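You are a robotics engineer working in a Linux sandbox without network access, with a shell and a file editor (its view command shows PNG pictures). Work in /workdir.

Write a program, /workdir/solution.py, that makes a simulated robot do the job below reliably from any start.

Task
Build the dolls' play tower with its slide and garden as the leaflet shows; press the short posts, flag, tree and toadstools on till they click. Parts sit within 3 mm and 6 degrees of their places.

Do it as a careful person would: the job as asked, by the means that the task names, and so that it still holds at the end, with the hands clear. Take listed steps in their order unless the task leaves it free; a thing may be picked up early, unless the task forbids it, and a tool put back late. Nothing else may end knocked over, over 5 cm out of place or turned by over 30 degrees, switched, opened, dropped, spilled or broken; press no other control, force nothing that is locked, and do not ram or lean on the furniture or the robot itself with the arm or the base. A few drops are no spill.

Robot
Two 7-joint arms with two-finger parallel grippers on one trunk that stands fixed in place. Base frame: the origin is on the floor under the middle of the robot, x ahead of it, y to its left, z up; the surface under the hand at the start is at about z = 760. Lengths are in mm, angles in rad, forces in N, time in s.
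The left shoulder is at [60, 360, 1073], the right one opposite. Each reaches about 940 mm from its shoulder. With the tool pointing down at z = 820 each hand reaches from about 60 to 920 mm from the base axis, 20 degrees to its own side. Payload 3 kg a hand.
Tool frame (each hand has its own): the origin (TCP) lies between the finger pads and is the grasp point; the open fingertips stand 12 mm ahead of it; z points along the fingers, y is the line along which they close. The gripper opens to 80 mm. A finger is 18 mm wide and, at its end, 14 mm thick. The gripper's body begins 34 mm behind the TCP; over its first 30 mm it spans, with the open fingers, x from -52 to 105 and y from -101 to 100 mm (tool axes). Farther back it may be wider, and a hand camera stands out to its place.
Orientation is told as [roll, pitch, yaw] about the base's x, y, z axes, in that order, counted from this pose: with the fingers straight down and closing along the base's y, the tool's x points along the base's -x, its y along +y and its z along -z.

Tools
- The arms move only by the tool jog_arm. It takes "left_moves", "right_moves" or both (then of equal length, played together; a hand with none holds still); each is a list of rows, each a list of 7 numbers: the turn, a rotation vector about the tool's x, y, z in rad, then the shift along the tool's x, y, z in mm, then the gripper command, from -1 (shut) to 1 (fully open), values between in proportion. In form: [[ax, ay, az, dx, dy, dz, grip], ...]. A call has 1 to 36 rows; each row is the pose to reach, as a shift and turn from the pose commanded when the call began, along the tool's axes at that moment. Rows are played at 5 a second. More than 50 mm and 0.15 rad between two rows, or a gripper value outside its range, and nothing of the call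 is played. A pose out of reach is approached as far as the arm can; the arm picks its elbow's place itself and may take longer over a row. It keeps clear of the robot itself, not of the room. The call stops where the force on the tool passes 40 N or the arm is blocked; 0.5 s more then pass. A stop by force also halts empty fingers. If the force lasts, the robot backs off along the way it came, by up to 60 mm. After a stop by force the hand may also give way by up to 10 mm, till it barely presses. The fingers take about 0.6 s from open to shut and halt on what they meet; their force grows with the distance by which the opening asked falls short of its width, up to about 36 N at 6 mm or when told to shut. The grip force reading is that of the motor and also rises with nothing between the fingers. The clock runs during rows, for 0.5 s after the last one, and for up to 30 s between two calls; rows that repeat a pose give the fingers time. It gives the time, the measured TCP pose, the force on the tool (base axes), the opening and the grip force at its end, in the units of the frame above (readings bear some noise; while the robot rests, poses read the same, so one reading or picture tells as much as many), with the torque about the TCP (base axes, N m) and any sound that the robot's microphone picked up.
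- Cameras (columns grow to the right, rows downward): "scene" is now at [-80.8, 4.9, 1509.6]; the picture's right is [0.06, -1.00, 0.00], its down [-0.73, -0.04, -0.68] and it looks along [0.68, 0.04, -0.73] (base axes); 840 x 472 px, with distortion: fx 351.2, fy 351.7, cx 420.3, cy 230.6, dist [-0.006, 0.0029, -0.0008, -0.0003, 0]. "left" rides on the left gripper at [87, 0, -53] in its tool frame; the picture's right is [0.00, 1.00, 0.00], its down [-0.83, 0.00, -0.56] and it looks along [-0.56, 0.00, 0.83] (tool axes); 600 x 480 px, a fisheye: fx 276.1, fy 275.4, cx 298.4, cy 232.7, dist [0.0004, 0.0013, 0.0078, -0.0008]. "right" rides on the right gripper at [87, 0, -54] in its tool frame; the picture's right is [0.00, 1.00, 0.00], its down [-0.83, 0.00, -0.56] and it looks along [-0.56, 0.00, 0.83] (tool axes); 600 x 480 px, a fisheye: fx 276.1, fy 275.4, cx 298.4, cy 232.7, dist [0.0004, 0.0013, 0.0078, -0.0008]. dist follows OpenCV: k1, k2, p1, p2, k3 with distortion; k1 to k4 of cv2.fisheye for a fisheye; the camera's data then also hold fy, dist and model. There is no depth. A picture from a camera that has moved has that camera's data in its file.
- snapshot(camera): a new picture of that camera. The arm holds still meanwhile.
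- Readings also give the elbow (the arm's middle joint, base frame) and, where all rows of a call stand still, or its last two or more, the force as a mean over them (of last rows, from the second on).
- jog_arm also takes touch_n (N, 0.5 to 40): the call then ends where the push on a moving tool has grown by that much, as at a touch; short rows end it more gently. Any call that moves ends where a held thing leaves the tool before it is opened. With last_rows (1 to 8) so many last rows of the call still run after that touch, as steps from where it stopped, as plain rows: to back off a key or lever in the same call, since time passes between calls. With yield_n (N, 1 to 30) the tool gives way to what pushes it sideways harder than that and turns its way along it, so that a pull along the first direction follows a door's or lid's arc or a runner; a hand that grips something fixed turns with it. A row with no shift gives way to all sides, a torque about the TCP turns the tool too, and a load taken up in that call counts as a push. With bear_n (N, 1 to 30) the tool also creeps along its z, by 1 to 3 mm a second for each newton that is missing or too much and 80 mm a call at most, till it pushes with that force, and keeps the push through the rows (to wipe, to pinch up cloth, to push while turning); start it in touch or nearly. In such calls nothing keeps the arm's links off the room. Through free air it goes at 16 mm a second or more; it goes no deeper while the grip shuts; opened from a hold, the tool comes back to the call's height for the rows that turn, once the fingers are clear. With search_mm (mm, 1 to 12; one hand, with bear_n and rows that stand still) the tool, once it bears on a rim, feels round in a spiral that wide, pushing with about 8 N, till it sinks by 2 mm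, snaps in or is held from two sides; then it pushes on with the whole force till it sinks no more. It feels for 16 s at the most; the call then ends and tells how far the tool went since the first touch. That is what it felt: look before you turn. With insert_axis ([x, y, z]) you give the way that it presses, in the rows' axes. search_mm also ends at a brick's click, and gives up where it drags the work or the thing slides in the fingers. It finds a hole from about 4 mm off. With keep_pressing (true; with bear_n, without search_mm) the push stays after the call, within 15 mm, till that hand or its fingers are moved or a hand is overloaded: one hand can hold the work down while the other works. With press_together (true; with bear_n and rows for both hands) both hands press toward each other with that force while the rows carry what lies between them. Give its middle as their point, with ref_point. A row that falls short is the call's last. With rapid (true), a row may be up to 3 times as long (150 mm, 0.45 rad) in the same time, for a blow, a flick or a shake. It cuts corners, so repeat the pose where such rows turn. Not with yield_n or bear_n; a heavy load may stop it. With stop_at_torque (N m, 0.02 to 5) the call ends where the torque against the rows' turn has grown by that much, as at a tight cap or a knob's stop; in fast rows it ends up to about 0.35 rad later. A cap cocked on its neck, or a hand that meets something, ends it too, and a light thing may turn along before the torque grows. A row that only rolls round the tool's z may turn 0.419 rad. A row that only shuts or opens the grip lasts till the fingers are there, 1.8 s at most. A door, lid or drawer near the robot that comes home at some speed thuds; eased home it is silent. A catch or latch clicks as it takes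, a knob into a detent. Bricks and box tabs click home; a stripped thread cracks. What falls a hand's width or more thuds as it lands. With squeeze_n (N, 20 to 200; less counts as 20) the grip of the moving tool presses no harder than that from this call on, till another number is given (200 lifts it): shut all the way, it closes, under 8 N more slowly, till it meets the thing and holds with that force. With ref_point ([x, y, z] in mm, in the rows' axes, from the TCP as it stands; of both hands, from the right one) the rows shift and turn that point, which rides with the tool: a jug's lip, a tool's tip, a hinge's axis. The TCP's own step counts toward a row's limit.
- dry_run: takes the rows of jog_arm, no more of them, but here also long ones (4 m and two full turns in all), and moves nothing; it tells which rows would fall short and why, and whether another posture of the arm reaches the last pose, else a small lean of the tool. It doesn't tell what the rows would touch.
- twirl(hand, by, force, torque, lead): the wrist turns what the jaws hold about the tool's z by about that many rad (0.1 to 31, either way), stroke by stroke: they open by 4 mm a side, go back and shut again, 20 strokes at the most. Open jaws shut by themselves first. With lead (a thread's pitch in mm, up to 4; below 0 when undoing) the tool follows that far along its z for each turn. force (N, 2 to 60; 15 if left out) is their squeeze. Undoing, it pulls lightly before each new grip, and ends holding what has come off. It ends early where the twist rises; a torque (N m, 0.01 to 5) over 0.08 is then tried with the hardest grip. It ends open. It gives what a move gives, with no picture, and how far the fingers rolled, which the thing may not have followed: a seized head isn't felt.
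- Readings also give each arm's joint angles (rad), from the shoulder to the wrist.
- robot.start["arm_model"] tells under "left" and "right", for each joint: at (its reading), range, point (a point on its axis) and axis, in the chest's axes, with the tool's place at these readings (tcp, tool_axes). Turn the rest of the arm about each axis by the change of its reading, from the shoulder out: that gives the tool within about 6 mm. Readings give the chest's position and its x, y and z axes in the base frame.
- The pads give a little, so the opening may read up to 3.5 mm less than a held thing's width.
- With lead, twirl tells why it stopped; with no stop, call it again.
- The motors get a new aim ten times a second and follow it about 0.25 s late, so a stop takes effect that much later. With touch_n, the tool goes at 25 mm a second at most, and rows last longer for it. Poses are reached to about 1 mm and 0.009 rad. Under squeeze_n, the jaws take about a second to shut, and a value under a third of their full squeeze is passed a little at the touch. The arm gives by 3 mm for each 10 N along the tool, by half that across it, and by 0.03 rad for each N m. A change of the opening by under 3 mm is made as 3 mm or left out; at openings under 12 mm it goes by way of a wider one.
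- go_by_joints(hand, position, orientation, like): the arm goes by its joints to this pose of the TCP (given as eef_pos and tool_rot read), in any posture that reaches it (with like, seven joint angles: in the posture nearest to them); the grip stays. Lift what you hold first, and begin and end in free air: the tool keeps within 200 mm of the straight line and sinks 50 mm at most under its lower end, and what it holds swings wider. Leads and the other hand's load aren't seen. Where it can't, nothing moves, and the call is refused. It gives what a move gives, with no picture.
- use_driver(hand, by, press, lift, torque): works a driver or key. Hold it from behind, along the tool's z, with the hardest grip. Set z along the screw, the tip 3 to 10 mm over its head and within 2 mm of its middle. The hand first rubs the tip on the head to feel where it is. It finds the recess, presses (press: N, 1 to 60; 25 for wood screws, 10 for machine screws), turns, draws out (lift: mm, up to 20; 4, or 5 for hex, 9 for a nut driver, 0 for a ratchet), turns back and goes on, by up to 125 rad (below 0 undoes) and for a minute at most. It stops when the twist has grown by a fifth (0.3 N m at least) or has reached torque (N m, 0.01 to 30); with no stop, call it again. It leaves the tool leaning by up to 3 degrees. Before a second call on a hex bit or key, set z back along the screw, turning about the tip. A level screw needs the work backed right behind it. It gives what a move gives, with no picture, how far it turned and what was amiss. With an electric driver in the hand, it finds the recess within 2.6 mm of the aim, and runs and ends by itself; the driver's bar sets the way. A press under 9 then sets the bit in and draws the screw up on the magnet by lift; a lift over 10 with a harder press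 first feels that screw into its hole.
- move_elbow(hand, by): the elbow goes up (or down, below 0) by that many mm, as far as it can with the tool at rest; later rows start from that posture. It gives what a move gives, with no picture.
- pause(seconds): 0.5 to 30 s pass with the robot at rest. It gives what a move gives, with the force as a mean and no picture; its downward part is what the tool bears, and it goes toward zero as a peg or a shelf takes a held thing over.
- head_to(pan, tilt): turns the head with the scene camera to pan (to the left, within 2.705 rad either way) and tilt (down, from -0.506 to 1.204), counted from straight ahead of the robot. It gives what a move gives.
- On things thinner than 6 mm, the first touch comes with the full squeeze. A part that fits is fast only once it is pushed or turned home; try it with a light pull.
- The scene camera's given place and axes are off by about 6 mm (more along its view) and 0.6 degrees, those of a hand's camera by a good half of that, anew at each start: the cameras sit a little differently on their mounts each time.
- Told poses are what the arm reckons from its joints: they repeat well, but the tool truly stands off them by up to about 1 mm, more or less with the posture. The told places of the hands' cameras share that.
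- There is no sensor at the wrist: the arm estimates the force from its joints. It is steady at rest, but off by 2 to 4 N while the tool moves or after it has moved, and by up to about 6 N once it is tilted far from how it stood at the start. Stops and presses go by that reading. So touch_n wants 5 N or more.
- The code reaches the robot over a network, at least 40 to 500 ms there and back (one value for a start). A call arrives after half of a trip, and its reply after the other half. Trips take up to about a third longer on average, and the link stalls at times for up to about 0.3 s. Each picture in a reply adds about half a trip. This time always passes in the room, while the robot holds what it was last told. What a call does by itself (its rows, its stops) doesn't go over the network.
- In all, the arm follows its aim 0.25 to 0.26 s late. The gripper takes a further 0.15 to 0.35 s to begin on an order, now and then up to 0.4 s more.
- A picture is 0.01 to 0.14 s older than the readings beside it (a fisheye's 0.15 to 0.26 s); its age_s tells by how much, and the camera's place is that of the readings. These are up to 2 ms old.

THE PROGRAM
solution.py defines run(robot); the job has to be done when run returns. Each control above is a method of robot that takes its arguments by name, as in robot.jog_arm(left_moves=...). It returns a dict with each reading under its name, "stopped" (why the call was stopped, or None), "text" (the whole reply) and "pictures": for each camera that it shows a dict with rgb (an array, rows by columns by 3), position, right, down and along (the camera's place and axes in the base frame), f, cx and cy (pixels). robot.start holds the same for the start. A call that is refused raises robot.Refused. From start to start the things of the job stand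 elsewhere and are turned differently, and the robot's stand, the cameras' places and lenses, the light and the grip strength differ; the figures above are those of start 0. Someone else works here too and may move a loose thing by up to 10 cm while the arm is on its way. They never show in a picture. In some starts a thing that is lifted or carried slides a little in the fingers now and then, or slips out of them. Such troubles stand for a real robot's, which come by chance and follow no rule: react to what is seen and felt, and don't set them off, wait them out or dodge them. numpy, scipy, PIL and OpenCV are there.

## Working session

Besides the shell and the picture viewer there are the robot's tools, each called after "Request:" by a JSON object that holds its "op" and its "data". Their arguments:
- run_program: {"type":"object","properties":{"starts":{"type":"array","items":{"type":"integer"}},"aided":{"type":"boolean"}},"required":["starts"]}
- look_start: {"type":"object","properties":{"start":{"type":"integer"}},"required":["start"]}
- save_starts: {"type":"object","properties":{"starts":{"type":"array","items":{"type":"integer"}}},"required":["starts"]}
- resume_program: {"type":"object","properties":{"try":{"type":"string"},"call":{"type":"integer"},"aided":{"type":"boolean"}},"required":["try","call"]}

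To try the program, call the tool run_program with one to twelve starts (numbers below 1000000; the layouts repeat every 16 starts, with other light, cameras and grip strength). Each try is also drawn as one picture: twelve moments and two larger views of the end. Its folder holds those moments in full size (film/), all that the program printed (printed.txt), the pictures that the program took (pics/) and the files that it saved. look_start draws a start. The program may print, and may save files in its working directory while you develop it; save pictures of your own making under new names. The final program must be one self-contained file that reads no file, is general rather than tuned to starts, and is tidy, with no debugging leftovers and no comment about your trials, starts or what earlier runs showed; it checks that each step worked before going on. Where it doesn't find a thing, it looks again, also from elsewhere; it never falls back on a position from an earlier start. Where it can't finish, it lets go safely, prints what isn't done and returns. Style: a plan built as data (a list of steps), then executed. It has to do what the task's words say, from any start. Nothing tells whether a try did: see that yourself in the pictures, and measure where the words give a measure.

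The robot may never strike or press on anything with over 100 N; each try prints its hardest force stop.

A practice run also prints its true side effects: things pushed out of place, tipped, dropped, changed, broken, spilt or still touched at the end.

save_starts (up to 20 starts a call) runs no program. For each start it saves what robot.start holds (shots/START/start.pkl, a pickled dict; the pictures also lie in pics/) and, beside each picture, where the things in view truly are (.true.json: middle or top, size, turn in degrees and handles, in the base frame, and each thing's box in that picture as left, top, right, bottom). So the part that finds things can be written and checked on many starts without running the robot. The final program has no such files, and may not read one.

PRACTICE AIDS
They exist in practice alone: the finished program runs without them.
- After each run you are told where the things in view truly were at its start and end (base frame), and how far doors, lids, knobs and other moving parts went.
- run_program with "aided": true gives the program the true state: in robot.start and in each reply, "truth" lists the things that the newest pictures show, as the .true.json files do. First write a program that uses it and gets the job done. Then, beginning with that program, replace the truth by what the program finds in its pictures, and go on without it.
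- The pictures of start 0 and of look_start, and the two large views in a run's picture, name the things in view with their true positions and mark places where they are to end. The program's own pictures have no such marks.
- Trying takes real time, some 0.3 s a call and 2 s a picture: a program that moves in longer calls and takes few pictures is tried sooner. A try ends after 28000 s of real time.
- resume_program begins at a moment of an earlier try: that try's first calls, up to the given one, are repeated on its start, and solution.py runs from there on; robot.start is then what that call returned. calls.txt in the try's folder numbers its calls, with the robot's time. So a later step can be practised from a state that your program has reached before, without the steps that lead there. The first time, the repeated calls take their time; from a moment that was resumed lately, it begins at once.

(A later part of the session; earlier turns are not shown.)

```bash
cd /workdir && cat build.sh && wc -l src/*.py dev/*.py && cat src/a_geometry.py src/b_models.py
```

```text
#!/bin/bash
# build.sh [extra dev files]  -> solution.py
cd /workdir; cat src/[a-z]_*.py "$@" > solution.py; python -m py_compile solution.py && wc -l solution.py
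  209 src/a_geometry.py
  162 src/b_models.py
  285 src/c_vision.py
  174 src/d_arm.py
  175 src/e_table.py
  198 src/f_planner.py
  113 src/g_survey.py
   25 dev/cal1.py
   27 dev/colstat.py
   67 dev/core.py
  101 dev/lib.py
   24 dev/r2.py
   30 dev/r3.py
   18 dev/r4.py
   13 dev/r5.py
   21 dev/rec.py
   47 dev/refine.py
   16 dev/sideview.py
   31 dev/synth.py
    6 dev/t1.py
   25 dev/t2.py
    9 dev/t3.py
   19 dev/t4.py
   11 dev/t5.py
    7 dev/t6.py
    3 dev/x_survey.py
 1816 total
import math
from dataclasses import dataclass, field
from functools import cache, cached_property
from itertools import islice

import cv2
import numpy as np
from scipy.spatial import ConvexHull, cKDTree
from scipy.spatial.transform import Rotation

# ---------------------------------------------------------------------------
# Poses (4 x 4 matrices, mm)
# ---------------------------------------------------------------------------

UP = np.array([0.0, 0.0, 1.0])
DEG = math.pi / 180
FINGERS_DOWN = np.diag([-1.0, 1.0, -1.0, 1.0])


def shift(x=0.0, y=0.0, z=0.0):
    pose = np.eye(4)
    pose[:3, 3] = x, y, z
    return pose


def turn(x=0.0, y=0.0, z=0.0):
    """The pose that turns by a rotation vector."""
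    pose = np.eye(4)
    pose[:3, :3] = cv2.Rodrigues(np.array([x, y, z], float))[0]
    return pose


def nudge(six):
    return shift(*six[:3]) @ turn(*six[3:])


def inverse(pose):
    back = np.eye(4)
    back[:3, :3] = pose[:3, :3].T
    back[:3, 3] = -pose[:3, :3].T @ pose[:3, 3]
    return back


def apply(pose, points):
    return np.asarray(points, float) @ pose[:3, :3].T + pose[:3, 3]


def rotation_vector(pose):
    return Rotation.from_matrix(pose[:3, :3]).as_rotvec()


def unit(vectors):
    return vectors / (np.linalg.norm(vectors, axis=-1, keepdims=True) + 1e-12)


def heading(pose):
    return math.atan2(pose[1, 0], pose[0, 0])


def lean(pose):
    """The angle between a pose's z axis and the vertical."""
    return math.acos(np.clip(pose[2, 2], -1, 1))


def wrap(angle, period=2 * math.pi):
    return (angle + period / 2) % period - period / 2


def distance(a, b):
    return float(np.linalg.norm(a[:3, 3] - b[:3, 3]))


def angle_between(a, b):
    return float(np.linalg.norm(rotation_vector(inverse(a) @ b)))


def blend(a, b, share):
    """The pose that lies a share of the way from a to b."""
    pose = a @ turn(*rotation_vector(inverse(a) @ b) * share)
    pose[:3, 3] = a[:3, 3] + (b[:3, 3] - a[:3, 3]) * share
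    return pose


# ---------------------------------------------------------------------------
# Shapes: unions of convex pieces
# ---------------------------------------------------------------------------

class Shape:
    """A solid that knows its outline from any eye point and what rays and points meet it."""

    def __init__(self, pieces, spacing=1.5):
        planes, self.first, samples = [], [], []
        for piece in pieces:
            hull = ConvexHull(piece)
            self.first.append(sum(map(len, planes)))
            planes.append(np.unique(hull.equations.round(6), axis=0))
            samples.append(self._edge_samples(hull, spacing))
        self.pieces = pieces
        self.planes = np.vstack(planes).astype(np.float32)
        self.corners = np.vstack(pieces)
        samples = np.vstack(samples)
        samples = samples[self.gap(samples[:, :3]) > -0.05]
        self.points, self.tangents, self.side_a, self.side_b = np.hsplit(samples, 4)
        self.low, self.high = self.corners.min(0), self.corners.max(0)
        self.middle = (self.low + self.high) / 2
        self.radius = np.linalg.norm(self.corners - self.middle, axis=1).max()

    @staticmethod
    def _edge_samples(hull, spacing):
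        face, corner = np.nonzero(hull.neighbors > np.arange(len(hull.simplices))[:, None])
        side_a = hull.equations[face, :3]
        side_b = hull.equations[hull.neighbors[face, corner], :3]
        start = hull.points[hull.simplices[face, (corner + 1) % 3]]
        run = hull.points[hull.simplices[face, (corner + 2) % 3]] - start
        count = np.ceil(np.linalg.norm(run, axis=1) / spacing).astype(int)
        count[(side_a * side_b).sum(1) > 1 - 1e-7] = 0
        edge = np.repeat(np.arange(len(count)), count)
        rank = np.arange(len(edge)) - (np.cumsum(count) - count)[edge] + 0.5
        step = run[edge] / count[edge, None]
        return np.hstack([start[edge] + step * rank[:, None], step, side_a[edge], side_b[edge]])

    @cached_property
    def surface(self):
        """Points all over the surface, about 3 mm apart."""
        points, random = [self.corners, self.points], np.random.default_rng(0)
        for piece in self.pieces:
            faces = piece[ConvexHull(piece).simplices]
            areas = np.linalg.norm(np.cross(faces[:, 1] - faces[:, 0], faces[:, 2] - faces[:, 0]), axis=1) / 2
            faces = np.repeat(faces, (areas / 5).astype(int), axis=0)
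            points.append((random.dirichlet((1, 1, 1), len(faces))[..., None] * faces).sum(1))
        points = np.vstack(points)
        points = points[np.unique((points / 3).round(), axis=0, return_index=True)[1]]
        return points[self.gap(points) > -0.05]

    def gap(self, points):
        """About how far the points are from the solid; below 0 inside."""
        heights = points.astype(np.float32) @ self.planes[:, :3].T + self.planes[:, 3]
        return np.maximum.reduceat(heights, self.first, axis=1).min(1)

    def entry(self, eye, rays):
        """How far from the eye each ray enters the solid; infinite where it misses."""
        slope = rays.astype(np.float32) @ self.planes[:, :3].T
        slope[slope == 0] = 1e-9
        reach = -(self.planes[:, :3] @ eye.astype(np.float32) + self.planes[:, 3]) / slope
        enter = np.maximum.reduceat(np.where(slope < 0, reach, 0), self.first, axis=1)
        leave = np.minimum.reduceat(np.where(slope > 0, reach, np.inf), self.first, axis=1)
        return np.where(enter < leave, enter, np.inf).min(1)

    def outline(self, eye, most=500):
        """Points on the outline, their tangents, and the directions out of it."""
        sight = self.points - eye
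        on_rim = np.flatnonzero(((sight * self.side_a).sum(1) > 0) != ((sight * self.side_b).sum(1) > 0))
        on_rim = on_rim[::len(on_rim) // (3 * most) + 1]
        rays = unit(sight[on_rim])
        outward = unit(np.cross(rays, self.tangents[on_rim]))
        outward *= np.sign((outward * (self.side_a + self.side_b)[on_rim]).sum(1))[:, None]
        free = np.isinf(self.entry(eye, rays + 0.001 * outward))
        free[free] = np.isinf(self.entry(eye, (rays + 0.008 * outward)[free]))
        return self.points[on_rim][free], self.tangents[on_rim][free], outward[free]


def ring(radius, z, x=0.0, y=0.0, sides=24):
    angles = (np.arange(sides) + 0.5) * 2 * math.pi / sides
    return np.column_stack([x + radius * np.cos(angles), y + radius * np.sin(angles), np.full(sides, z)])


def turned(profile, x=0.0, y=0.0, sides=24):
    """A convex piece that is round about z, from (radius, z) pairs."""
    return np.vstack([ring(radius, z, x, y, sides) for radius, z in profile])


def box(xs, ys, zs):
    return np.array([[x, y, z] for x in xs for y in ys for z in zs], float)


def slab(corners, zs):
    """A convex outline in x, y, drawn out along z."""
    return np.array([[x, y, z] for x, y in corners for z in zs], float)


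def panel(corners, ys):
    """A convex outline in x, z, drawn out along y."""
    return np.array([[x, y, z] for x, z in corners for y in ys], float)


def rounded(half_x, half_y, radius):
    """The outline of a rectangle with round corners."""
    arc = np.linspace(0, math.pi / 2, 6)
    return [(sx * (half_x - radius + radius * math.cos(a)), sy * (half_y - radius + radius * math.sin(a)))
            for sx in (-1, 1) for sy in (-1, 1) for a in arc]


def rod(radius, low, high, x=0.0, y=0.0):
    return turned([(radius, low), (radius, high)], x, y)


def both_sides(corners, inner, outer):
    return [panel(corners, (inner, outer)), panel(corners, (-inner, -outer))]


def strip(upper, lower):
    """The four-cornered pieces of the band between two lines of points."""
    return [[upper[k], upper[k + 1], lower[k + 1], lower[k]] for k in range(len(upper) - 1)]


def fourfold(pieces):
    return [apply(turn(z=k * math.pi / 2), piece) for k in range(4) for piece in pieces]


# ---------------------------------------------------------------------------
# The kit (z = 0 at each part's foot)
# ---------------------------------------------------------------------------

@dataclass
class Pinch:
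    """A way for the pads to hold a part."""
    point: tuple              # the middle between the pads
    width: float
    yaws: tuple = (0,)        # degrees about the part's z; at 0 the fingers close along its y
    backs: tuple = (2,)       # how far the TCP may stand back from the point, best first
    cost: float = 0.0
    cants: bool = False       # a thin wall, which swings into line with pads that meet it askew


@dataclass(eq=False)
class Kind:
    """A sort of thing: its shape, its colour and how it can be held."""
    name: str
    colour: str
    pieces: list              # what shows in that colour
    folds: int                # how many turns about z leave it alike; 0 if it is round
    pinches: list = field(default_factory=list)
    others: list = field(default_factory=list)    # solid pieces that are not looked for
    marks: list = field(default_factory=list)     # (pieces, colour) of patches on it
    raised: float = 0.0       # how far above the tray's floor its holder keeps it

    def __post_init__(self):
        spacing = 3 if np.ptp(np.vstack(self.pieces)) > 150 else 1.5
        self.looks = [(Shape(pieces, spacing), colour) for pieces, colour in [(self.pieces, self.colour)] + self.marks]
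        self.solid = Shape(self.pieces + self.others, 3)
        count = self.folds or 24
        self.turns = [turn(z=2 * math.pi * k / count) for k in range(count)]


TOWER = shift(-38, 22)
CORNERS = [(-40, -40), (-40, 40), (40, -40), (40, 40)]
POST_SOCKETS = [(TOWER[0, 3] + x, TOWER[1, 3] + y) for x, y in CORNERS]
TREE_SOCKET = (92, -52)
TOADSTOOL_PINS = [(-84, -60), (-24, -60)]
STONES = [(14, -66), (33, -54), (52, -42)]
TRAY_FLOOR, PLATE_TOP = 4.0, 8.0

TRAY = Kind("tray", "sand", [box((-182, 182), (-90, 90), (0, 13))], 2)
TRAY_RIM = Shape([box((-182, 182), (side * 86, side * 90), (12, 13)) for side in (-1, 1)]
                 + [box((side * 178, side * 182), (-90, 90), (12, 13)) for side in (-1, 1)], 3)

PLATE = Kind(
    "plate", "lawn", [np.vstack([slab(rounded(130, 85, 14), (0, 7)), slab(rounded(129, 84, 13), (8,))])], 1,
    others=([rod(9.5, 8, 20, *at) for at in POST_SOCKETS + [TREE_SOCKET]] + [rod(3.8, 8, 17.5, *at) for at in TOADSTOOL_PINS]
            + [apply(TOWER, wall) for wall in fourfold([box((23, 25.5), (-25.5, 25.5), (8, 13))])]),
    marks=[([apply(shift(*at) @ turn(z=0.5), rod(1, 8.07, 8.1) * [8, 6, 1]) for at in STONES], "sand")])
PLATE_HOLES = Shape([rod(5.3, 19.2, 19.23, *at) for at in POST_SOCKETS + [TREE_SOCKET]])

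SANDPIT = Kind(
    "sandpit", "blue", [box((-22, 22), (-22, 22), (0, 18))], 4,
    [Pinch((x, 0, 13), 44, backs=(7, 9), cost=abs(x) / 15) for x in (0, -6, 6, -12, 12)])

SHORT_POST = Kind(
    "short post", "purple",
    [turned([(3.7, 0), (4.9, 1.3), (4.9, 11.3)]), rod(8, 11.3, 37), rod(7.6, 37, 57), turned([(4.7, 57), (4.7, 78.3), (3.5, 79.5)])],
    0, [Pinch((0, 0, 50), 15.2, backs=(4, 8, 10.5))], raised=1)

TALL_POST = Kind(
    "tall post", "magenta", [rod(8.5, 0, 17), rod(7.5, 17, 81.5), turned([(4.5, 81.5), (4.5, 88.2), (3.4, 89.4)])],
    0, [Pinch((0, 0, 62), 15, backs=(3, 10.5)), Pinch((0, 0, 70), 15, backs=(3,), cost=0.3)])

DECK = Kind(
    "deck", "yellow",
    fourfold([slab([(max(x, 46.5), y) for x, y in rounded(52, 52, 6) if x > 0], (0, 8.5)), box((16, 39.5), (-35, 35), (0, 8.5)),
              box((39.5, 46.5), (15.5, 34.2), (0, 8.5)), box((39.5, 46.5), (-34.2, -15.5), (0, 8.5))]),
    4, [Pinch((0, 34, 4), 36, yaws=(0, 180), backs=(7, 9.5))], raised=8)

RAILING = Kind(
    "railing", "white",
    [box((-13.5, 13.5), (-2.8, 2.8), (0, 8)), box((-28, 28), (-2.9, 2.9), (8, 15)), box((-28, 28), (-2.9, 2.9), (29.5, 35))]
    + [panel([(x - 4.5, 15), (x + 4.5, 15), (x + 4.5, 38.5), (x + 2.2, 42.5), (x - 2.2, 42.5), (x - 4.5, 38.5)], (-2.8, 2.8))
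       for x in (-23.5, -7.9, 7.9, 23.5)],
    2, [Pinch((0, 0, 32), 6, backs=(4,)), Pinch((0, 0, 32), 56, yaws=(90,), backs=(4, 12), cost=8)], raised=1)

ROOF = Kind(
    "roof", "teal",
    [np.vstack([box((-56, 56), (-56, 56), (9, 12.5)), box((-10.5, 10.5), (-10.5, 10.5), (37.5,))]), rod(9.8, 37.5, 51.2),
     turned([(3.8, 51.2), (3.8, 58.5), (2.9, 59.5)])] + [rod(10.2, 0, 9, *at) for at in CORNERS],
    4, [Pinch((0, 0, 45), 20, yaws=range(0, 90, 15), backs=(7.5, 10))])

TRUNK = Kind(
    "trunk", "brown",
    [turned([(3.7, 0), (5, 1.3), (5, 11.2)]), turned([(9.5, 11.2), (7.5, 17.5)]), turned([(7.5, 17.5), (7, 51)]),
     turned([(7, 51), (7.6, 57)]), turned([(3.9, 57), (3.9, 64.7), (3, 65.7)])],
    0, [Pinch((0, 0, 42), 15, backs=(3, 10.5))], raised=1)

CROWN = Kind(
    "crown", "leaf", [turned([(12, 10), (20, 14.5), (22.8, 19), (22.9, 28.5), (19, 37.3), (10, 46.2)]), rod(8.6, 0, 10)],
    0, [Pinch((0, 0, 24), 45.5, backs=(3, 7))])

TOADSTOOL = Kind(
    "toadstool", "red", [turned([(14.9, 15.2), (14.9, 22), (11.2, 26), (6.5, 29.3)])],
    0, [Pinch((0, 0, 19), 29.5, backs=(3, 7))], others=[rod(8.5, 0, 15.2)])

FLAG = Kind(
    "flag", "red", [turned([(7.7, 0), (7.7, 15), (2, 17)]), rod(1.8, 17, 41), panel([(0, 27), (22.5, 33), (0, 39)], (-0.7, 0.7))],
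    1, [Pinch((0, 0, 9), 15.4, yaws=(0, 180), backs=(6, 8, 10.5))]
    + [Pinch((0, 0, 9), 15.4, yaws=(by, -by, 180 + by, 180 - by), backs=(6, 8), cost=by / 40) for by in (15, 30)])

LADDER = Kind(
    "ladder", "teal",
    both_sides([(-23.6, 0), (11, 0), (11, 78.5), (1, 78.5), (-23.6, 8)], 21.3, 24)
    + [box((x, x + 11), (-22, 22), (z - 1.25, z + 1.25)) for x, z in ((-18.6, 16.4), (-12.7, 32.9), (-7, 49.4))]
    + [box((8.5, 27.3), (-24, 24), (65.8, 68.2)), box((20.4, 25), (-14, 14), (58.5, 65.8))],
    1, [Pinch((-2, 0, 58), 48, yaws=(0, 180), backs=(3, 8)), Pinch((-5, 0, 48), 48, yaws=(0, 180), backs=(3, 8), cost=0.5)])
LADDER_TAB = 22.7

SLIDE_WALL = [(-46.6, 78.7), (-35, 74.5), (-24, 66.7), (-8, 51.7), (0, 43.9), (10, 34.8), (20, 27.3), (30, 21.5), (45, 16.5), (63, 13.5)]
SLIDE_BED = [(-46.6, 65.3), (-35, 61.1), (-24, 53.7), (-8, 39.1), (0, 31), (10, 21.7), (20, 13.7), (30, 8), (45, 2.5), (63, 0)]
SLIDE = Kind(
    "slide", "pink",
    [piece for part in strip(SLIDE_WALL, SLIDE_BED) for piece in both_sides(part, 22.5, 25)]
    + [panel(part, (-22.5, 22.5)) for part in strip([(x, z + 2.8) for x, z in SLIDE_BED], SLIDE_BED)]
    + both_sides([(-46.6, 0), (-24, 0), (-33, 34), (-46.6, 34)], 22.5, 25)
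    + both_sides([(-46.6, 34), (-33, 34), (-30, 58), (-46.6, 66)], 22.5, 25)
    + [box((-63.8, -46.6), (-25, 25), (65.6, 68)), box((-61.8, -57), (-14, 14), (58, 65.6))],
    1, [Pinch((-28, 0, 63), 50, yaws=(0, 180), backs=(2, 6))]
    + [Pinch((-34, y, 69), 2.5, yaws=(0, 180), backs=(9, 11), cost=3, cants=True) for y in (-23.75, 23.75)])
SLIDE_TAB = -59.4

KIT = [(ROOF, 1), (DECK, 1), (SLIDE, 1), (LADDER, 1), (CROWN, 1), (SANDPIT, 1), (SHORT_POST, 4), (TALL_POST, 4),
       (TOADSTOOL, 2), (TRUNK, 1), (FLAG, 1), (RAILING, 2)]


# ---------------------------------------------------------------------------
# The plan: the leaflet's steps in their order
# ---------------------------------------------------------------------------

@dataclass(eq=False)
class Step:
    """One part goes to its seat, straight down."""
    name: str
    kind: Kind
    seat: np.ndarray          # in the plate's frame
    travel: float             # from where it first overlaps what takes it down to the seat
    host: Kind = PLATE        # what takes it
    clicks: bool = False


SLOT = 43.0
PLAN = [
    Step("sandpit", SANDPIT, TOWER @ shift(z=8), 5),
    *[Step(f"short post {k + 1}", SHORT_POST, shift(*at, 8.6), 11.5, clicks=True) for k, at in enumerate(POST_SOCKETS)],
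    Step("deck", DECK, TOWER @ shift(z=65.6), 22.5),
    Step("ladder", LADDER, TOWER @ shift(-SLOT - LADDER_TAB, 0, 8.2), 7.5, DECK),
    Step("slide", SLIDE, TOWER @ shift(SLOT - SLIDE_TAB, 0, 8.2), 8, DECK),
    *[Step(f"railing {k + 1}", RAILING, TOWER @ shift(0, y, 66), 8, DECK) for k, y in enumerate((-SLOT, SLOT))],
    *[Step(f"tall post {k + 1}", TALL_POST, shift(*at, 74), 14) for k, at in enumerate(POST_SOCKETS)],
    Step("roof", ROOF, TOWER @ shift(z=155.6), 8),
    Step("trunk", TRUNK, shift(*TREE_SOCKET, 8.7), 11.5, clicks=True),
    Step("flag", FLAG, TOWER @ shift(z=206.8), 8.5, ROOF, clicks=True),
    *[Step(f"toadstool {k + 1}", TOADSTOOL, shift(*at, 8), 9.5, clicks=True) for k, at in enumerate(TOADSTOOL_PINS)],
    Step("crown", CROWN, shift(*TREE_SOCKET, 65.7), 9, clicks=True),
]
```

```bash
cd /workdir && cat src/c_vision.py src/d_arm.py
```

```text
# ---------------------------------------------------------------------------
# Pictures and fitting outlines to them
# ---------------------------------------------------------------------------

# Hue (degrees), its tolerance and the least saturation of each colour.
HUES = {
    "red": (1, 11, 0.50), "brown": (22, 9, 0.45), "yellow": (45, 12, 0.66), "lawn": (93, 22, 0.30),
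    "leaf": (131, 18, 0.33), "teal": (188, 18, 0.33), "blue": (222, 15, 0.36), "purple": (269, 20, 0.24),
    "magenta": (316, 17, 0.26), "pink": (343, 14, 0.20), "sand": (40, 22, 0.14),
}
# By about how many pixels blur may make a whole outline look larger or smaller.
EDGE_SWELL = 0.25


def ramp(values, middle, width):
    return np.clip((values - middle) / width + 0.5, 0, 1)


def told_pose(picture):
    """The camera's pose as the robot tells it."""
    left, _, right = np.linalg.svd(np.array([picture["right"], picture["down"], picture["along"]], float).T)
    pose = shift(*picture["position"])
    pose[:3, :3] = left @ right
    return pose


class View:
    """A hand camera's picture with its lens, its pose, and how likely each pixel has a colour."""

    def __init__(self, picture, arm):
        self.arm, self.told = arm, told_pose(picture)
        self.focal = np.array([picture["f"], picture.get("fy", picture["f"])], float)
        self.centre = np.array([picture["cx"], picture["cy"]], float)
        self.dist = np.array(picture.get("dist", np.zeros(4)), float)
        rgb = np.asarray(picture["rgb"], np.float32)[..., :3] / 255
        self.size = np.array(rgb.shape[1::-1])
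        gripper_white = np.median(rgb[-40:-10, 200:-200].reshape(-1, 3), axis=0) + 1e-3
        self.rgb = rgb * (gripper_white.mean() / gripper_white).astype(np.float32)
        self.hsv = cv2.cvtColor(cv2.GaussianBlur(self.rgb, (0, 0), 0.7), cv2.COLOR_RGB2HSV)
        self.maps = {}

    @property
    def pose(self):
        return self.told @ self.arm.mount

    def _bend(self, angle):
        square = angle * angle
        k = self.dist
        return 1 + square * (k[0] + square * (k[1] + square * (k[2] + square * k[3])))

    def pixels(self, points):
        """Where points in the camera's frame show."""
        off = np.hypot(points[..., :1], points[..., 1:2]) + 1e-9
        angle = np.arctan2(off, points[..., 2:])
        return points[..., :2] / off * angle * self._bend(np.minimum(angle, 1.3)) * self.focal + self.centre

    def rays(self, pixels):
        """The directions in the camera's frame that show at these pixels."""
        flat = (pixels - self.centre) / self.focal
        bent = np.linalg.norm(flat, axis=-1, keepdims=True) + 1e-9
        angle = bent
        for _ in range(5):
            angle = bent / self._bend(angle)
        return np.concatenate([flat / bent * np.sin(angle), np.cos(angle)], -1)

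    def shows(self, pixels, margin=4):
        inside = ((pixels > margin) & (pixels < self.size - 1 - margin)).all(-1)
        return inside & (np.linalg.norm((pixels - self.centre) / self.focal, axis=-1) < 1.05)

    @cached_property
    def open_part(self):
        """1 where the picture shows the room, 0 outside the lens's circle and on the hand."""
        pixels = np.mgrid[:self.size[1]:4, :self.size[0]:4][::-1].transpose(1, 2, 0) + 1.5
        camera = inverse(self.tool) @ self.pose
        free = np.isinf(self.hand.entry(camera[:3, 3], self.rays(pixels.reshape(-1, 2)) @ camera[:3, :3].T))
        free = free.reshape(pixels.shape[:2]) & self.shows(pixels)
        return cv2.resize(free.astype(np.float32), tuple(map(int, self.size)))

    def likely(self, colour):
        if colour not in self.maps:
            hue, saturation, value = cv2.split(self.hsv)
            if colour in HUES:
                middle, tolerance, least = HUES[colour]
                chance = (ramp(-np.abs(wrap(hue - middle, 360)), -tolerance, tolerance / 2)
                          * ramp(saturation, least, 0.12) * ramp(value, 0.08, 0.06))
            elif colour == "white":
                chance = ramp(-saturation, -0.19, 0.1) * ramp(value, 0.28, 0.1)
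            else:
                chance = ramp(-value / (cv2.blur(value, (41, 41)) + 1e-3), -0.55, 0.3)
            self.maps[colour] = chance.astype(np.float32)
        return self.maps[colour]


def sample(image, pixels):
    """The image's values at a two-dimensional array of pixels."""
    return cv2.remap(image, pixels.astype(np.float32), None, cv2.INTER_LINEAR)


@dataclass
class Edges:
    """Outline points of a model and the picture's edges that were found beside them."""
    points: np.ndarray
    normals: np.ndarray
    weights: np.ndarray
    sought: float
    focal: float

    def misses(self, pose):
        """By how many pixels the points miss their edges, with the model at this pose in the camera's frame."""
        return (unit(apply(pose, self.points)) * self.normals).sum(1) * self.focal


def find_edges(view, shape, colour, pose, reach, blockers=()):
    """Seeks the rim of a colour within reach (pixels) of the outline of a shape at a pose in the camera's frame."""
    points, tangents, outward = shape.outline(inverse(pose)[:3, 3])
    seen = apply(pose, points)
    tangents, outward = tangents @ pose[:3, :3].T, outward @ pose[:3, :3].T
    depth, rays = np.linalg.norm(seen, axis=1), unit(seen)
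    pixels = view.pixels(seen)
    keep = view.shows(pixels)
    for other, other_pose in blockers:
        back = inverse(other_pose)
        for side in (-0.008, 0.008):
            keep[keep] = other.entry(back[:3, 3], (rays + side * outward)[keep] @ back[:3, :3].T) > depth[keep] - 1
    if not keep.any():
        return Edges(np.zeros((0, 3)), np.zeros((0, 3)), np.zeros(0), 0.0, view.focal[0])
    points, tangents, outward, depth, rays, pixels = (a[keep] for a in (points, tangents, outward, depth, rays, pixels))
    lengths = np.minimum(np.linalg.norm(np.cross(rays, tangents), axis=1) / depth * view.focal[0], 3)
    across = unit(view.pixels(rays + 0.002 * outward) - pixels)

    pad = 9
    offsets = np.arange(-int(2 * reach) - pad, int(2 * reach) + pad + 1) / 2
    lines = pixels[:, None] + across[:, None] * offsets[:, None]
    summed = np.cumsum(sample(view.likely(colour), lines), axis=1)
    spots = np.arange(pad, len(offsets) - pad)
    drop = (summed[:, spots - 1] - summed[:, spots - 5] - summed[:, spots + 4] + summed[:, spots]) / 4
    best = np.argmax(drop * (1 - 0.4 * (offsets[spots] / reach) ** 2), axis=1)
    row = np.arange(len(points))
    found = drop[row, best] > 0.35
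    spot = spots[best]

    colours = sample(view.rgb, lines)[row[:, None], spot[:, None] + np.arange(-7, 8)]
    contrast = unit(colours[:, 2:5].mean(1) - colours[:, 10:13].mean(1))
    profile = (colours * contrast[:, None]).sum(2)
    slope = profile[:, :-4] + profile[:, 1:-3] - profile[:, 3:-1] - profile[:, 4:]
    peak = np.argmax(slope[:, 1:-1], axis=1) + 1
    before, at, after = (slope[row, peak + k] for k in (-1, 0, 1))
    found &= (at >= before) & (at >= after) & (at > 0.02)
    fine = 0.5 * (before - after) / np.minimum(before - 2 * at + after, -1e-6)
    offset = offsets[spot] + (peak - 5 + np.clip(fine, -1, 1)) / 2

    normals = unit(np.cross(view.rays(pixels + across * offset[:, None]), tangents))
    normals *= np.sign((normals * outward).sum(1))[:, None]
    return Edges(points[found], normals[found], lengths[found], float(lengths.sum()), view.focal[0])


@dataclass
class Fit:
    values: np.ndarray
    covariance: np.ndarray
    matched: float
    sought: float

    @property
    def spread(self):
        return np.sqrt(np.diag(self.covariance))

    @property
    def share(self):
        """The part of the visible outline that lies on an edge."""
        return self.matched / max(self.sought, 1.0)


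def fit(sights, poses_at, sigmas, reaches=(8, 4, 2), start=None):
    """Finds the values that lay outlines best on the pictures' edges.

    sights lists (view, shape, colour, blockers); poses_at(values) gives each sight's pose in its camera's
    frame; sigmas tell how far from 0 each value is expected.
    """
    sigmas = np.append(sigmas, EDGE_SWELL)
    values = np.zeros(len(sigmas)) if start is None else np.append(start, 0.0)
    for reach in reaches:
        edges = [find_edges(view, shape, colour, pose, reach, blockers)
                 for (view, shape, colour, blockers), pose in zip(sights, poses_at(values[:-1]))]
        lengths = np.concatenate([e.weights for e in edges])

        def misses(at):
            return np.concatenate([e.misses(pose) for e, pose in zip(edges, poses_at(at[:-1]))]) + at[-1]

        now = misses(values)
        slopes = np.column_stack([(misses(values + 1e-5 * step) - now) / 1e-5 for step in np.eye(len(values))])
        change = np.zeros(len(values))
        for scale in np.geomspace(reach / 1.5, max(reach / 5, 0.4), 6):
            weights = 0.3 * lengths / (1 + ((now + slopes @ change) / scale) ** 2) ** 2
            stiffness = slopes.T @ (slopes * weights[:, None]) + np.diag(sigmas ** -2)
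            change = -np.linalg.solve(stiffness, slopes.T @ (weights * now) + values / sigmas ** 2)
        values = values + change
    matched = lengths[np.abs(misses(values)) < 1.2].sum()
    return Fit(values[:-1], np.linalg.inv(stiffness)[:-1, :-1], matched, sum(e.sought for e in edges))


def level_grid(step):
    """Points at z = 0 all over the part of the table that the arms may reach."""
    return np.stack(np.meshgrid(np.arange(250, 1050, step), np.arange(-700, 700, step), 0.0, indexing="ij"), -1)[:, :, 0]


def flat_guesses(views, kind, floor):
    """Lists (score, pose) where a large flat rectangle of the kind's colour may lie."""
    step, half = 5.0, kind.looks[0][0].high
    cells = level_grid(step) + UP * (floor + half[2])
    votes, voters = 0, 0.2
    for view in views:
        pixels = view.pixels(apply(inverse(view.pose), cells))
        shown = sample(view.open_part, pixels)
        votes, voters = votes + sample(view.likely(kind.colour), pixels) * shown, voters + shown
    span = np.arange(-46, 47) * step
    window = np.stack(np.meshgrid(span, span, 0.0, indexing="ij"), -1)[:, :, 0]
    yaws = np.arange(0, math.pi, 3 * DEG)
    scores = []
    for yaw in yaws:
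        outside = (np.abs(apply(turn(z=-yaw), window)[..., :2]) - half[:2]).max(-1)
        within, band = outside < 0, (outside > 3) & (outside < 18)
        scores.append(cv2.filter2D(votes / voters, -1, within / within.sum() - band / band.sum(), borderType=cv2.BORDER_CONSTANT))
    best, best_yaw = np.max(scores, axis=0), yaws[np.argmax(scores, axis=0)]
    peaks = np.argwhere((best == cv2.dilate(best, np.ones((25, 25), np.uint8))) & (best > 0.15))
    return [(float(best[i, j]), shift(*cells[i, j, :2], floor) @ turn(z=best_yaw[i, j] + flip))
            for i, j in peaks for flip in (0, math.pi)[:2 // kind.folds]]


def likely_cells(views, kind, cells, step):
    """Marks the cells of a level grid where the views show a patch of the kind's colour that is not too large."""
    radius = kind.solid.radius / step
    near, large = (np.ones((2 * int(size * radius) + 1,) * 2, np.uint8) for size in (0.45, 1.1))
    votes, voters = 0, 0
    for view in views:
        pixels = view.pixels(apply(inverse(view.pose), cells))
        shown = sample(view.open_part, pixels)
        patch = (sample(view.likely(kind.colour), pixels) * shown > 0.5).astype(np.uint8)
        votes = votes + cv2.dilate(cv2.morphologyEx(patch, cv2.MORPH_TOPHAT, large), near) * shown
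        voters = voters + shown
    return votes > np.maximum(0.6 * voters, 0.5)


def outline_scores(views, kind, pose, offsets, width):
    """How well the kind's outline parts its colour from the rest, at a pose shifted by each of the offsets."""
    shape = kind.looks[0][0]
    total, weight = 0, 0.3
    for view in views:
        in_camera = inverse(view.pose) @ pose
        shifts = offsets @ view.pose[:3, :3]
        middles = apply(in_camera, shape.middle) + shifts
        shown = sample(view.open_part, view.pixels(middles)[None])[0]
        points, _, outward = shape.outline(inverse(in_camera)[:3, 3], 30)
        if not shown.any() or not len(points):
            continue
        aside = outward * max(width, 1.5 * np.linalg.norm(middles[0]) / view.focal[0])
        pixels = view.pixels((apply(in_camera, np.vstack([points - aside, points + aside])) + shifts[:, None]).astype(np.float32))
        inner, outer = np.hsplit(sample(view.likely(kind.colour), pixels), 2)
        open_part = sample(view.open_part, pixels[:, len(points):])
        total = total + ((inner - outer) * open_part).mean(1) * shown
        weight = weight + open_part.mean(1) * shown
    return total / weight + np.zeros(len(offsets))


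def guesses(views, kind, rest, floor, allowed):
    """Lists (score, pose) where the kind may lie in a resting pose; floor and allowed are functions of points."""
    middle = apply(rest, kind.looks[0][0].middle)
    step = float(np.clip(kind.solid.radius / 16, 2.5, 8))
    cells = level_grid(step)
    cells[..., 2] = floor(cells) + middle[2]
    cells = cells[likely_cells(views, kind, cells, step) & allowed(cells)]
    folds = kind.folds if lean(rest) < 0.1 else 1
    yaws = np.arange(0, 2 * math.pi / folds, min(1.8 * step / kind.solid.radius, 0.3)) if folds else [0.0]
    tiles = np.unique(cells[:, :2] // (14 * step), axis=0, return_inverse=True)[1].ravel()
    found = []
    for tile in np.unique(tiles):
        spots = cells[tiles == tile]
        for yaw in yaws:
            pose = shift(*spots.mean(0)) @ turn(z=yaw) @ shift(*-middle) @ rest
            offsets = spots - spots.mean(0)
            scores = outline_scores(views, kind, pose, offsets, step)
            found.append((float(scores.max()), shift(*offsets[scores.argmax()]) @ pose))
    return found


# ---------------------------------------------------------------------------
# The arms
# ---------------------------------------------------------------------------

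FULL_OPENING = 80.0
WRIST_BACK, WRIST_OFFSET = 207.0, 88.0
UPPER_ARM, FOREARM = 326.6, 392.8
LONGEST_STRETCH = 708.0
SPIN_RANGE = (-195 * DEG, 105 * DEG)


@cache
def hand_boxes(opening):
    """The hand as (lowest corner, highest corner) of boxes in the tool's frame, each mirrored in y; pads first."""
    inner = opening / 2
    return np.array([
        [(-9, inner, -7), (9, inner + 14, 12)],
        [(-10, inner + 1, -15), (10, inner + 19, -7)],
        [(-11, inner + 3, -34), (11, inner + 26, -15)],
        [(-22, -103, -75), (22, 103, -34)],
        [(-32, -103, -112), (32, 103, -75)],
        [(-53, -17, -85), (-20, 17, -44)],
        [(75, -15, -88), (112, 15, -46)],
        [(20, -15, -105), (100, 15, -80)],
        [(-46, -90, -160), (46, 90, -112)],
        [(-48, -48, -270), (48, 48, -160)],
    ], np.float32)


def hand_in_view(opening):
    """The fingers and the palm, which hide a part of each picture."""
    pieces = [box(*corners.T) for corners in hand_boxes(opening)[:4]]
    return Shape(pieces + [piece * [1, -1, 1] for piece in pieces[:3]], 200)


class Trouble(Exception):
    """A move or a check that did not work."""


class Arm:
    """One arm with its gripper and camera: what it can reach, and the calls that move it."""

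    def __init__(self, robot, name):
        self.robot, self.name = robot, name
        self.side = 1 if name == "left" else -1
        self.shoulder = np.add(robot.start["chest position"], robot.start["arm_model"][name]["point"][1])
        self._read(robot.start)
        self.aim, self.opening = self.pose, FULL_OPENING
        self.camera = inverse(self.pose) @ told_pose(robot.start["pictures"][name])
        self.mount = np.eye(4)

    def _read(self, reply):
        self.reply = reply
        self.pose = shift(*reply[f"{self.name}_eef_pos"])
        self.pose[:3, :3] = Rotation.from_euler("xyz", reply[f"{self.name}_tool_rot"]).as_matrix() @ FINGERS_DOWN[:3, :3]
        self.width = reply[f"{self.name}_width"]
        self.force = np.array(reply[f"{self.name}_ft_force"], float)

    def _inward(self, position, axis):
        """The direction across the tool's axis in which the wrist joins the forearm."""
        toward = self.shoulder - position + WRIST_BACK * axis
        return unit(toward - axis * (toward @ axis))

    def wrist(self, pose):
        position, axis = pose[:3, 3], pose[:3, 2]
        return position - WRIST_BACK * axis + WRIST_OFFSET * self._inward(position, axis)

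    def stretch(self, pose):
        return float(np.linalg.norm(self.wrist(pose) - self.shoulder))

    def spin(self, pose):
        """About the angle of the last joint, counted alike for both arms."""
        inward = self._inward(pose[:3, 3], pose[:3, 2])
        middle = sum(SPIN_RANGE) / 2
        return wrap(self.side * math.atan2(inward @ pose[:3, 1], inward @ pose[:3, 0]) - middle) + middle

    def posed(self, position, axis, spin):
        """The tool's pose with this position, direction and angle of the last joint."""
        inward = self._inward(position, axis)
        pose = shift(*position)
        pose[:3, :3] = np.column_stack([inward, np.cross(axis, inward), axis])
        return pose @ turn(z=-self.side * spin)

    def reaches(self, pose):
        return self.stretch(pose) < LONGEST_STRETCH and SPIN_RANGE[0] < self.spin(pose) < SPIN_RANGE[1]

    def drawn_in(self, pose):
        """The pose, moved level toward the shoulder as far as is needed to reach it."""
        offset = self.wrist(pose) - self.shoulder
        excess = np.linalg.norm(offset[:2]) - math.sqrt((LONGEST_STRETCH - 2) ** 2 - offset[2] ** 2)
        return shift(*-unit(offset[:2]) * max(excess, 0)) @ pose

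    def forearm(self, pose):
        """Points along the forearm, from the wrist on, with the elbow up."""
        wrist = self.wrist(pose)
        span = np.linalg.norm(self.shoulder - wrist)
        along = (self.shoulder - wrist) / span
        cosine = min((FOREARM ** 2 + span ** 2 - UPPER_ARM ** 2) / (2 * FOREARM * span), 1)
        direction = cosine * along + 0.5 * math.sqrt(1 - cosine ** 2) * unit(UP - along * along[2])
        return wrist + np.outer([0, 70, 140, 210], direction)

    def sweep(self, start, goal, step, angle):
        """Poses from start (left out) to goal that keep the last joint in its range."""
        spins = self.spin(start), self.spin(goal)
        turning = abs(spins[1] - spins[0]) + math.acos(np.clip(start[:3, 2] @ goal[:3, 2], -1, 1))
        count = math.ceil(max(distance(start, goal) / step, turning / angle, 1))
        shares = np.arange(1, count + 1) / count
        if angle_between(start, goal) < 0.3 and turning < math.pi:
            return [blend(start, goal, share) for share in shares]
        poses = []
        for share in shares:
            position, axis, spin = (a + (b - a) * share for a, b in ((start[:3, 3], goal[:3, 3]), (start[:3, 2], goal[:3, 2]), spins))
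            poses.append(self.posed(position, unit(axis), spin))
        return poses

    def through(self, waypoints, step, angle=0.12):
        """Poses through the waypoints, with the first of them."""
        poses = waypoints[:1]
        for goal in waypoints[1:]:
            if distance(poses[-1], goal) > 0.01 or angle_between(poses[-1], goal) > 1e-4:
                poses += self.sweep(poses[-1], goal, step, angle)
        return poses

    def outlook(self, target, distance_off, spin, tilt):
        """The tool's pose from which the camera looks at the target, as nearly as the arm reaches."""
        toward = target - self.shoulder
        pose = turn(z=math.atan2(toward[1], toward[0]) + self.side * spin) @ turn(y=tilt) @ FINGERS_DOWN
        pose[:3, 3] = target - apply(pose @ self.camera, UP * distance_off)
        return self.drawn_in(pose)

    def _rows(self, poses):
        steps = [inverse(self.aim) @ pose for pose in poses]
        return [[*map(float, rotation_vector(step)), *map(float, step[:3, 3]), self.opening / 40 - 1] for step in steps]

    def can_follow(self, waypoints):
        """Whether the robot's own check finds the way through these poses in reach."""
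        poses = self.through([self.aim] + waypoints, 400, 1.0)
        try:
            reply = self.robot.dry_run(**{f"{self.name}_moves": self._rows(poses)})
        except self.robot.Refused:
            return True
        return "fall short" not in reply["text"]

    def play(self, poses, **options):
        """Plays the poses as rows. Gives the reason if the arm stopped on the way."""
        for first in range(0, len(poses), 36):
            batch = poses[first:first + 36]
            self._read(self.robot.jog_arm(**{f"{self.name}_moves": self._rows(batch)}, **options))
            stopped = self.reply["stopped"]
            followed = not stopped and "bear_n" not in options and distance(batch[-1], self.pose) < 3
            self.aim = batch[-1] if followed else self.pose
            if stopped:
                return stopped
        return None

    def move(self, waypoints, step=30.0, **options):
        """Goes through the waypoints, easing round each. Gives the reason if the arm stopped on the way."""
        poses = []
        for start, goal in zip([self.aim] + waypoints, waypoints):
            leg = self.through([start, goal], step)[1:]
            poses += leg + leg[-1:]
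        return self.play(poses, **options)

    def grip(self, opening):
        self.opening = float(np.clip(opening, 0, FULL_OPENING))
        self.play([self.aim] * 2)

    def look(self):
        view = View(self.robot.snapshot(camera=self.name)["pictures"][self.name], self)
        view.tool = view.told @ inverse(self.camera)
        view.hand = hand_in_view(self.width)
        return view
```

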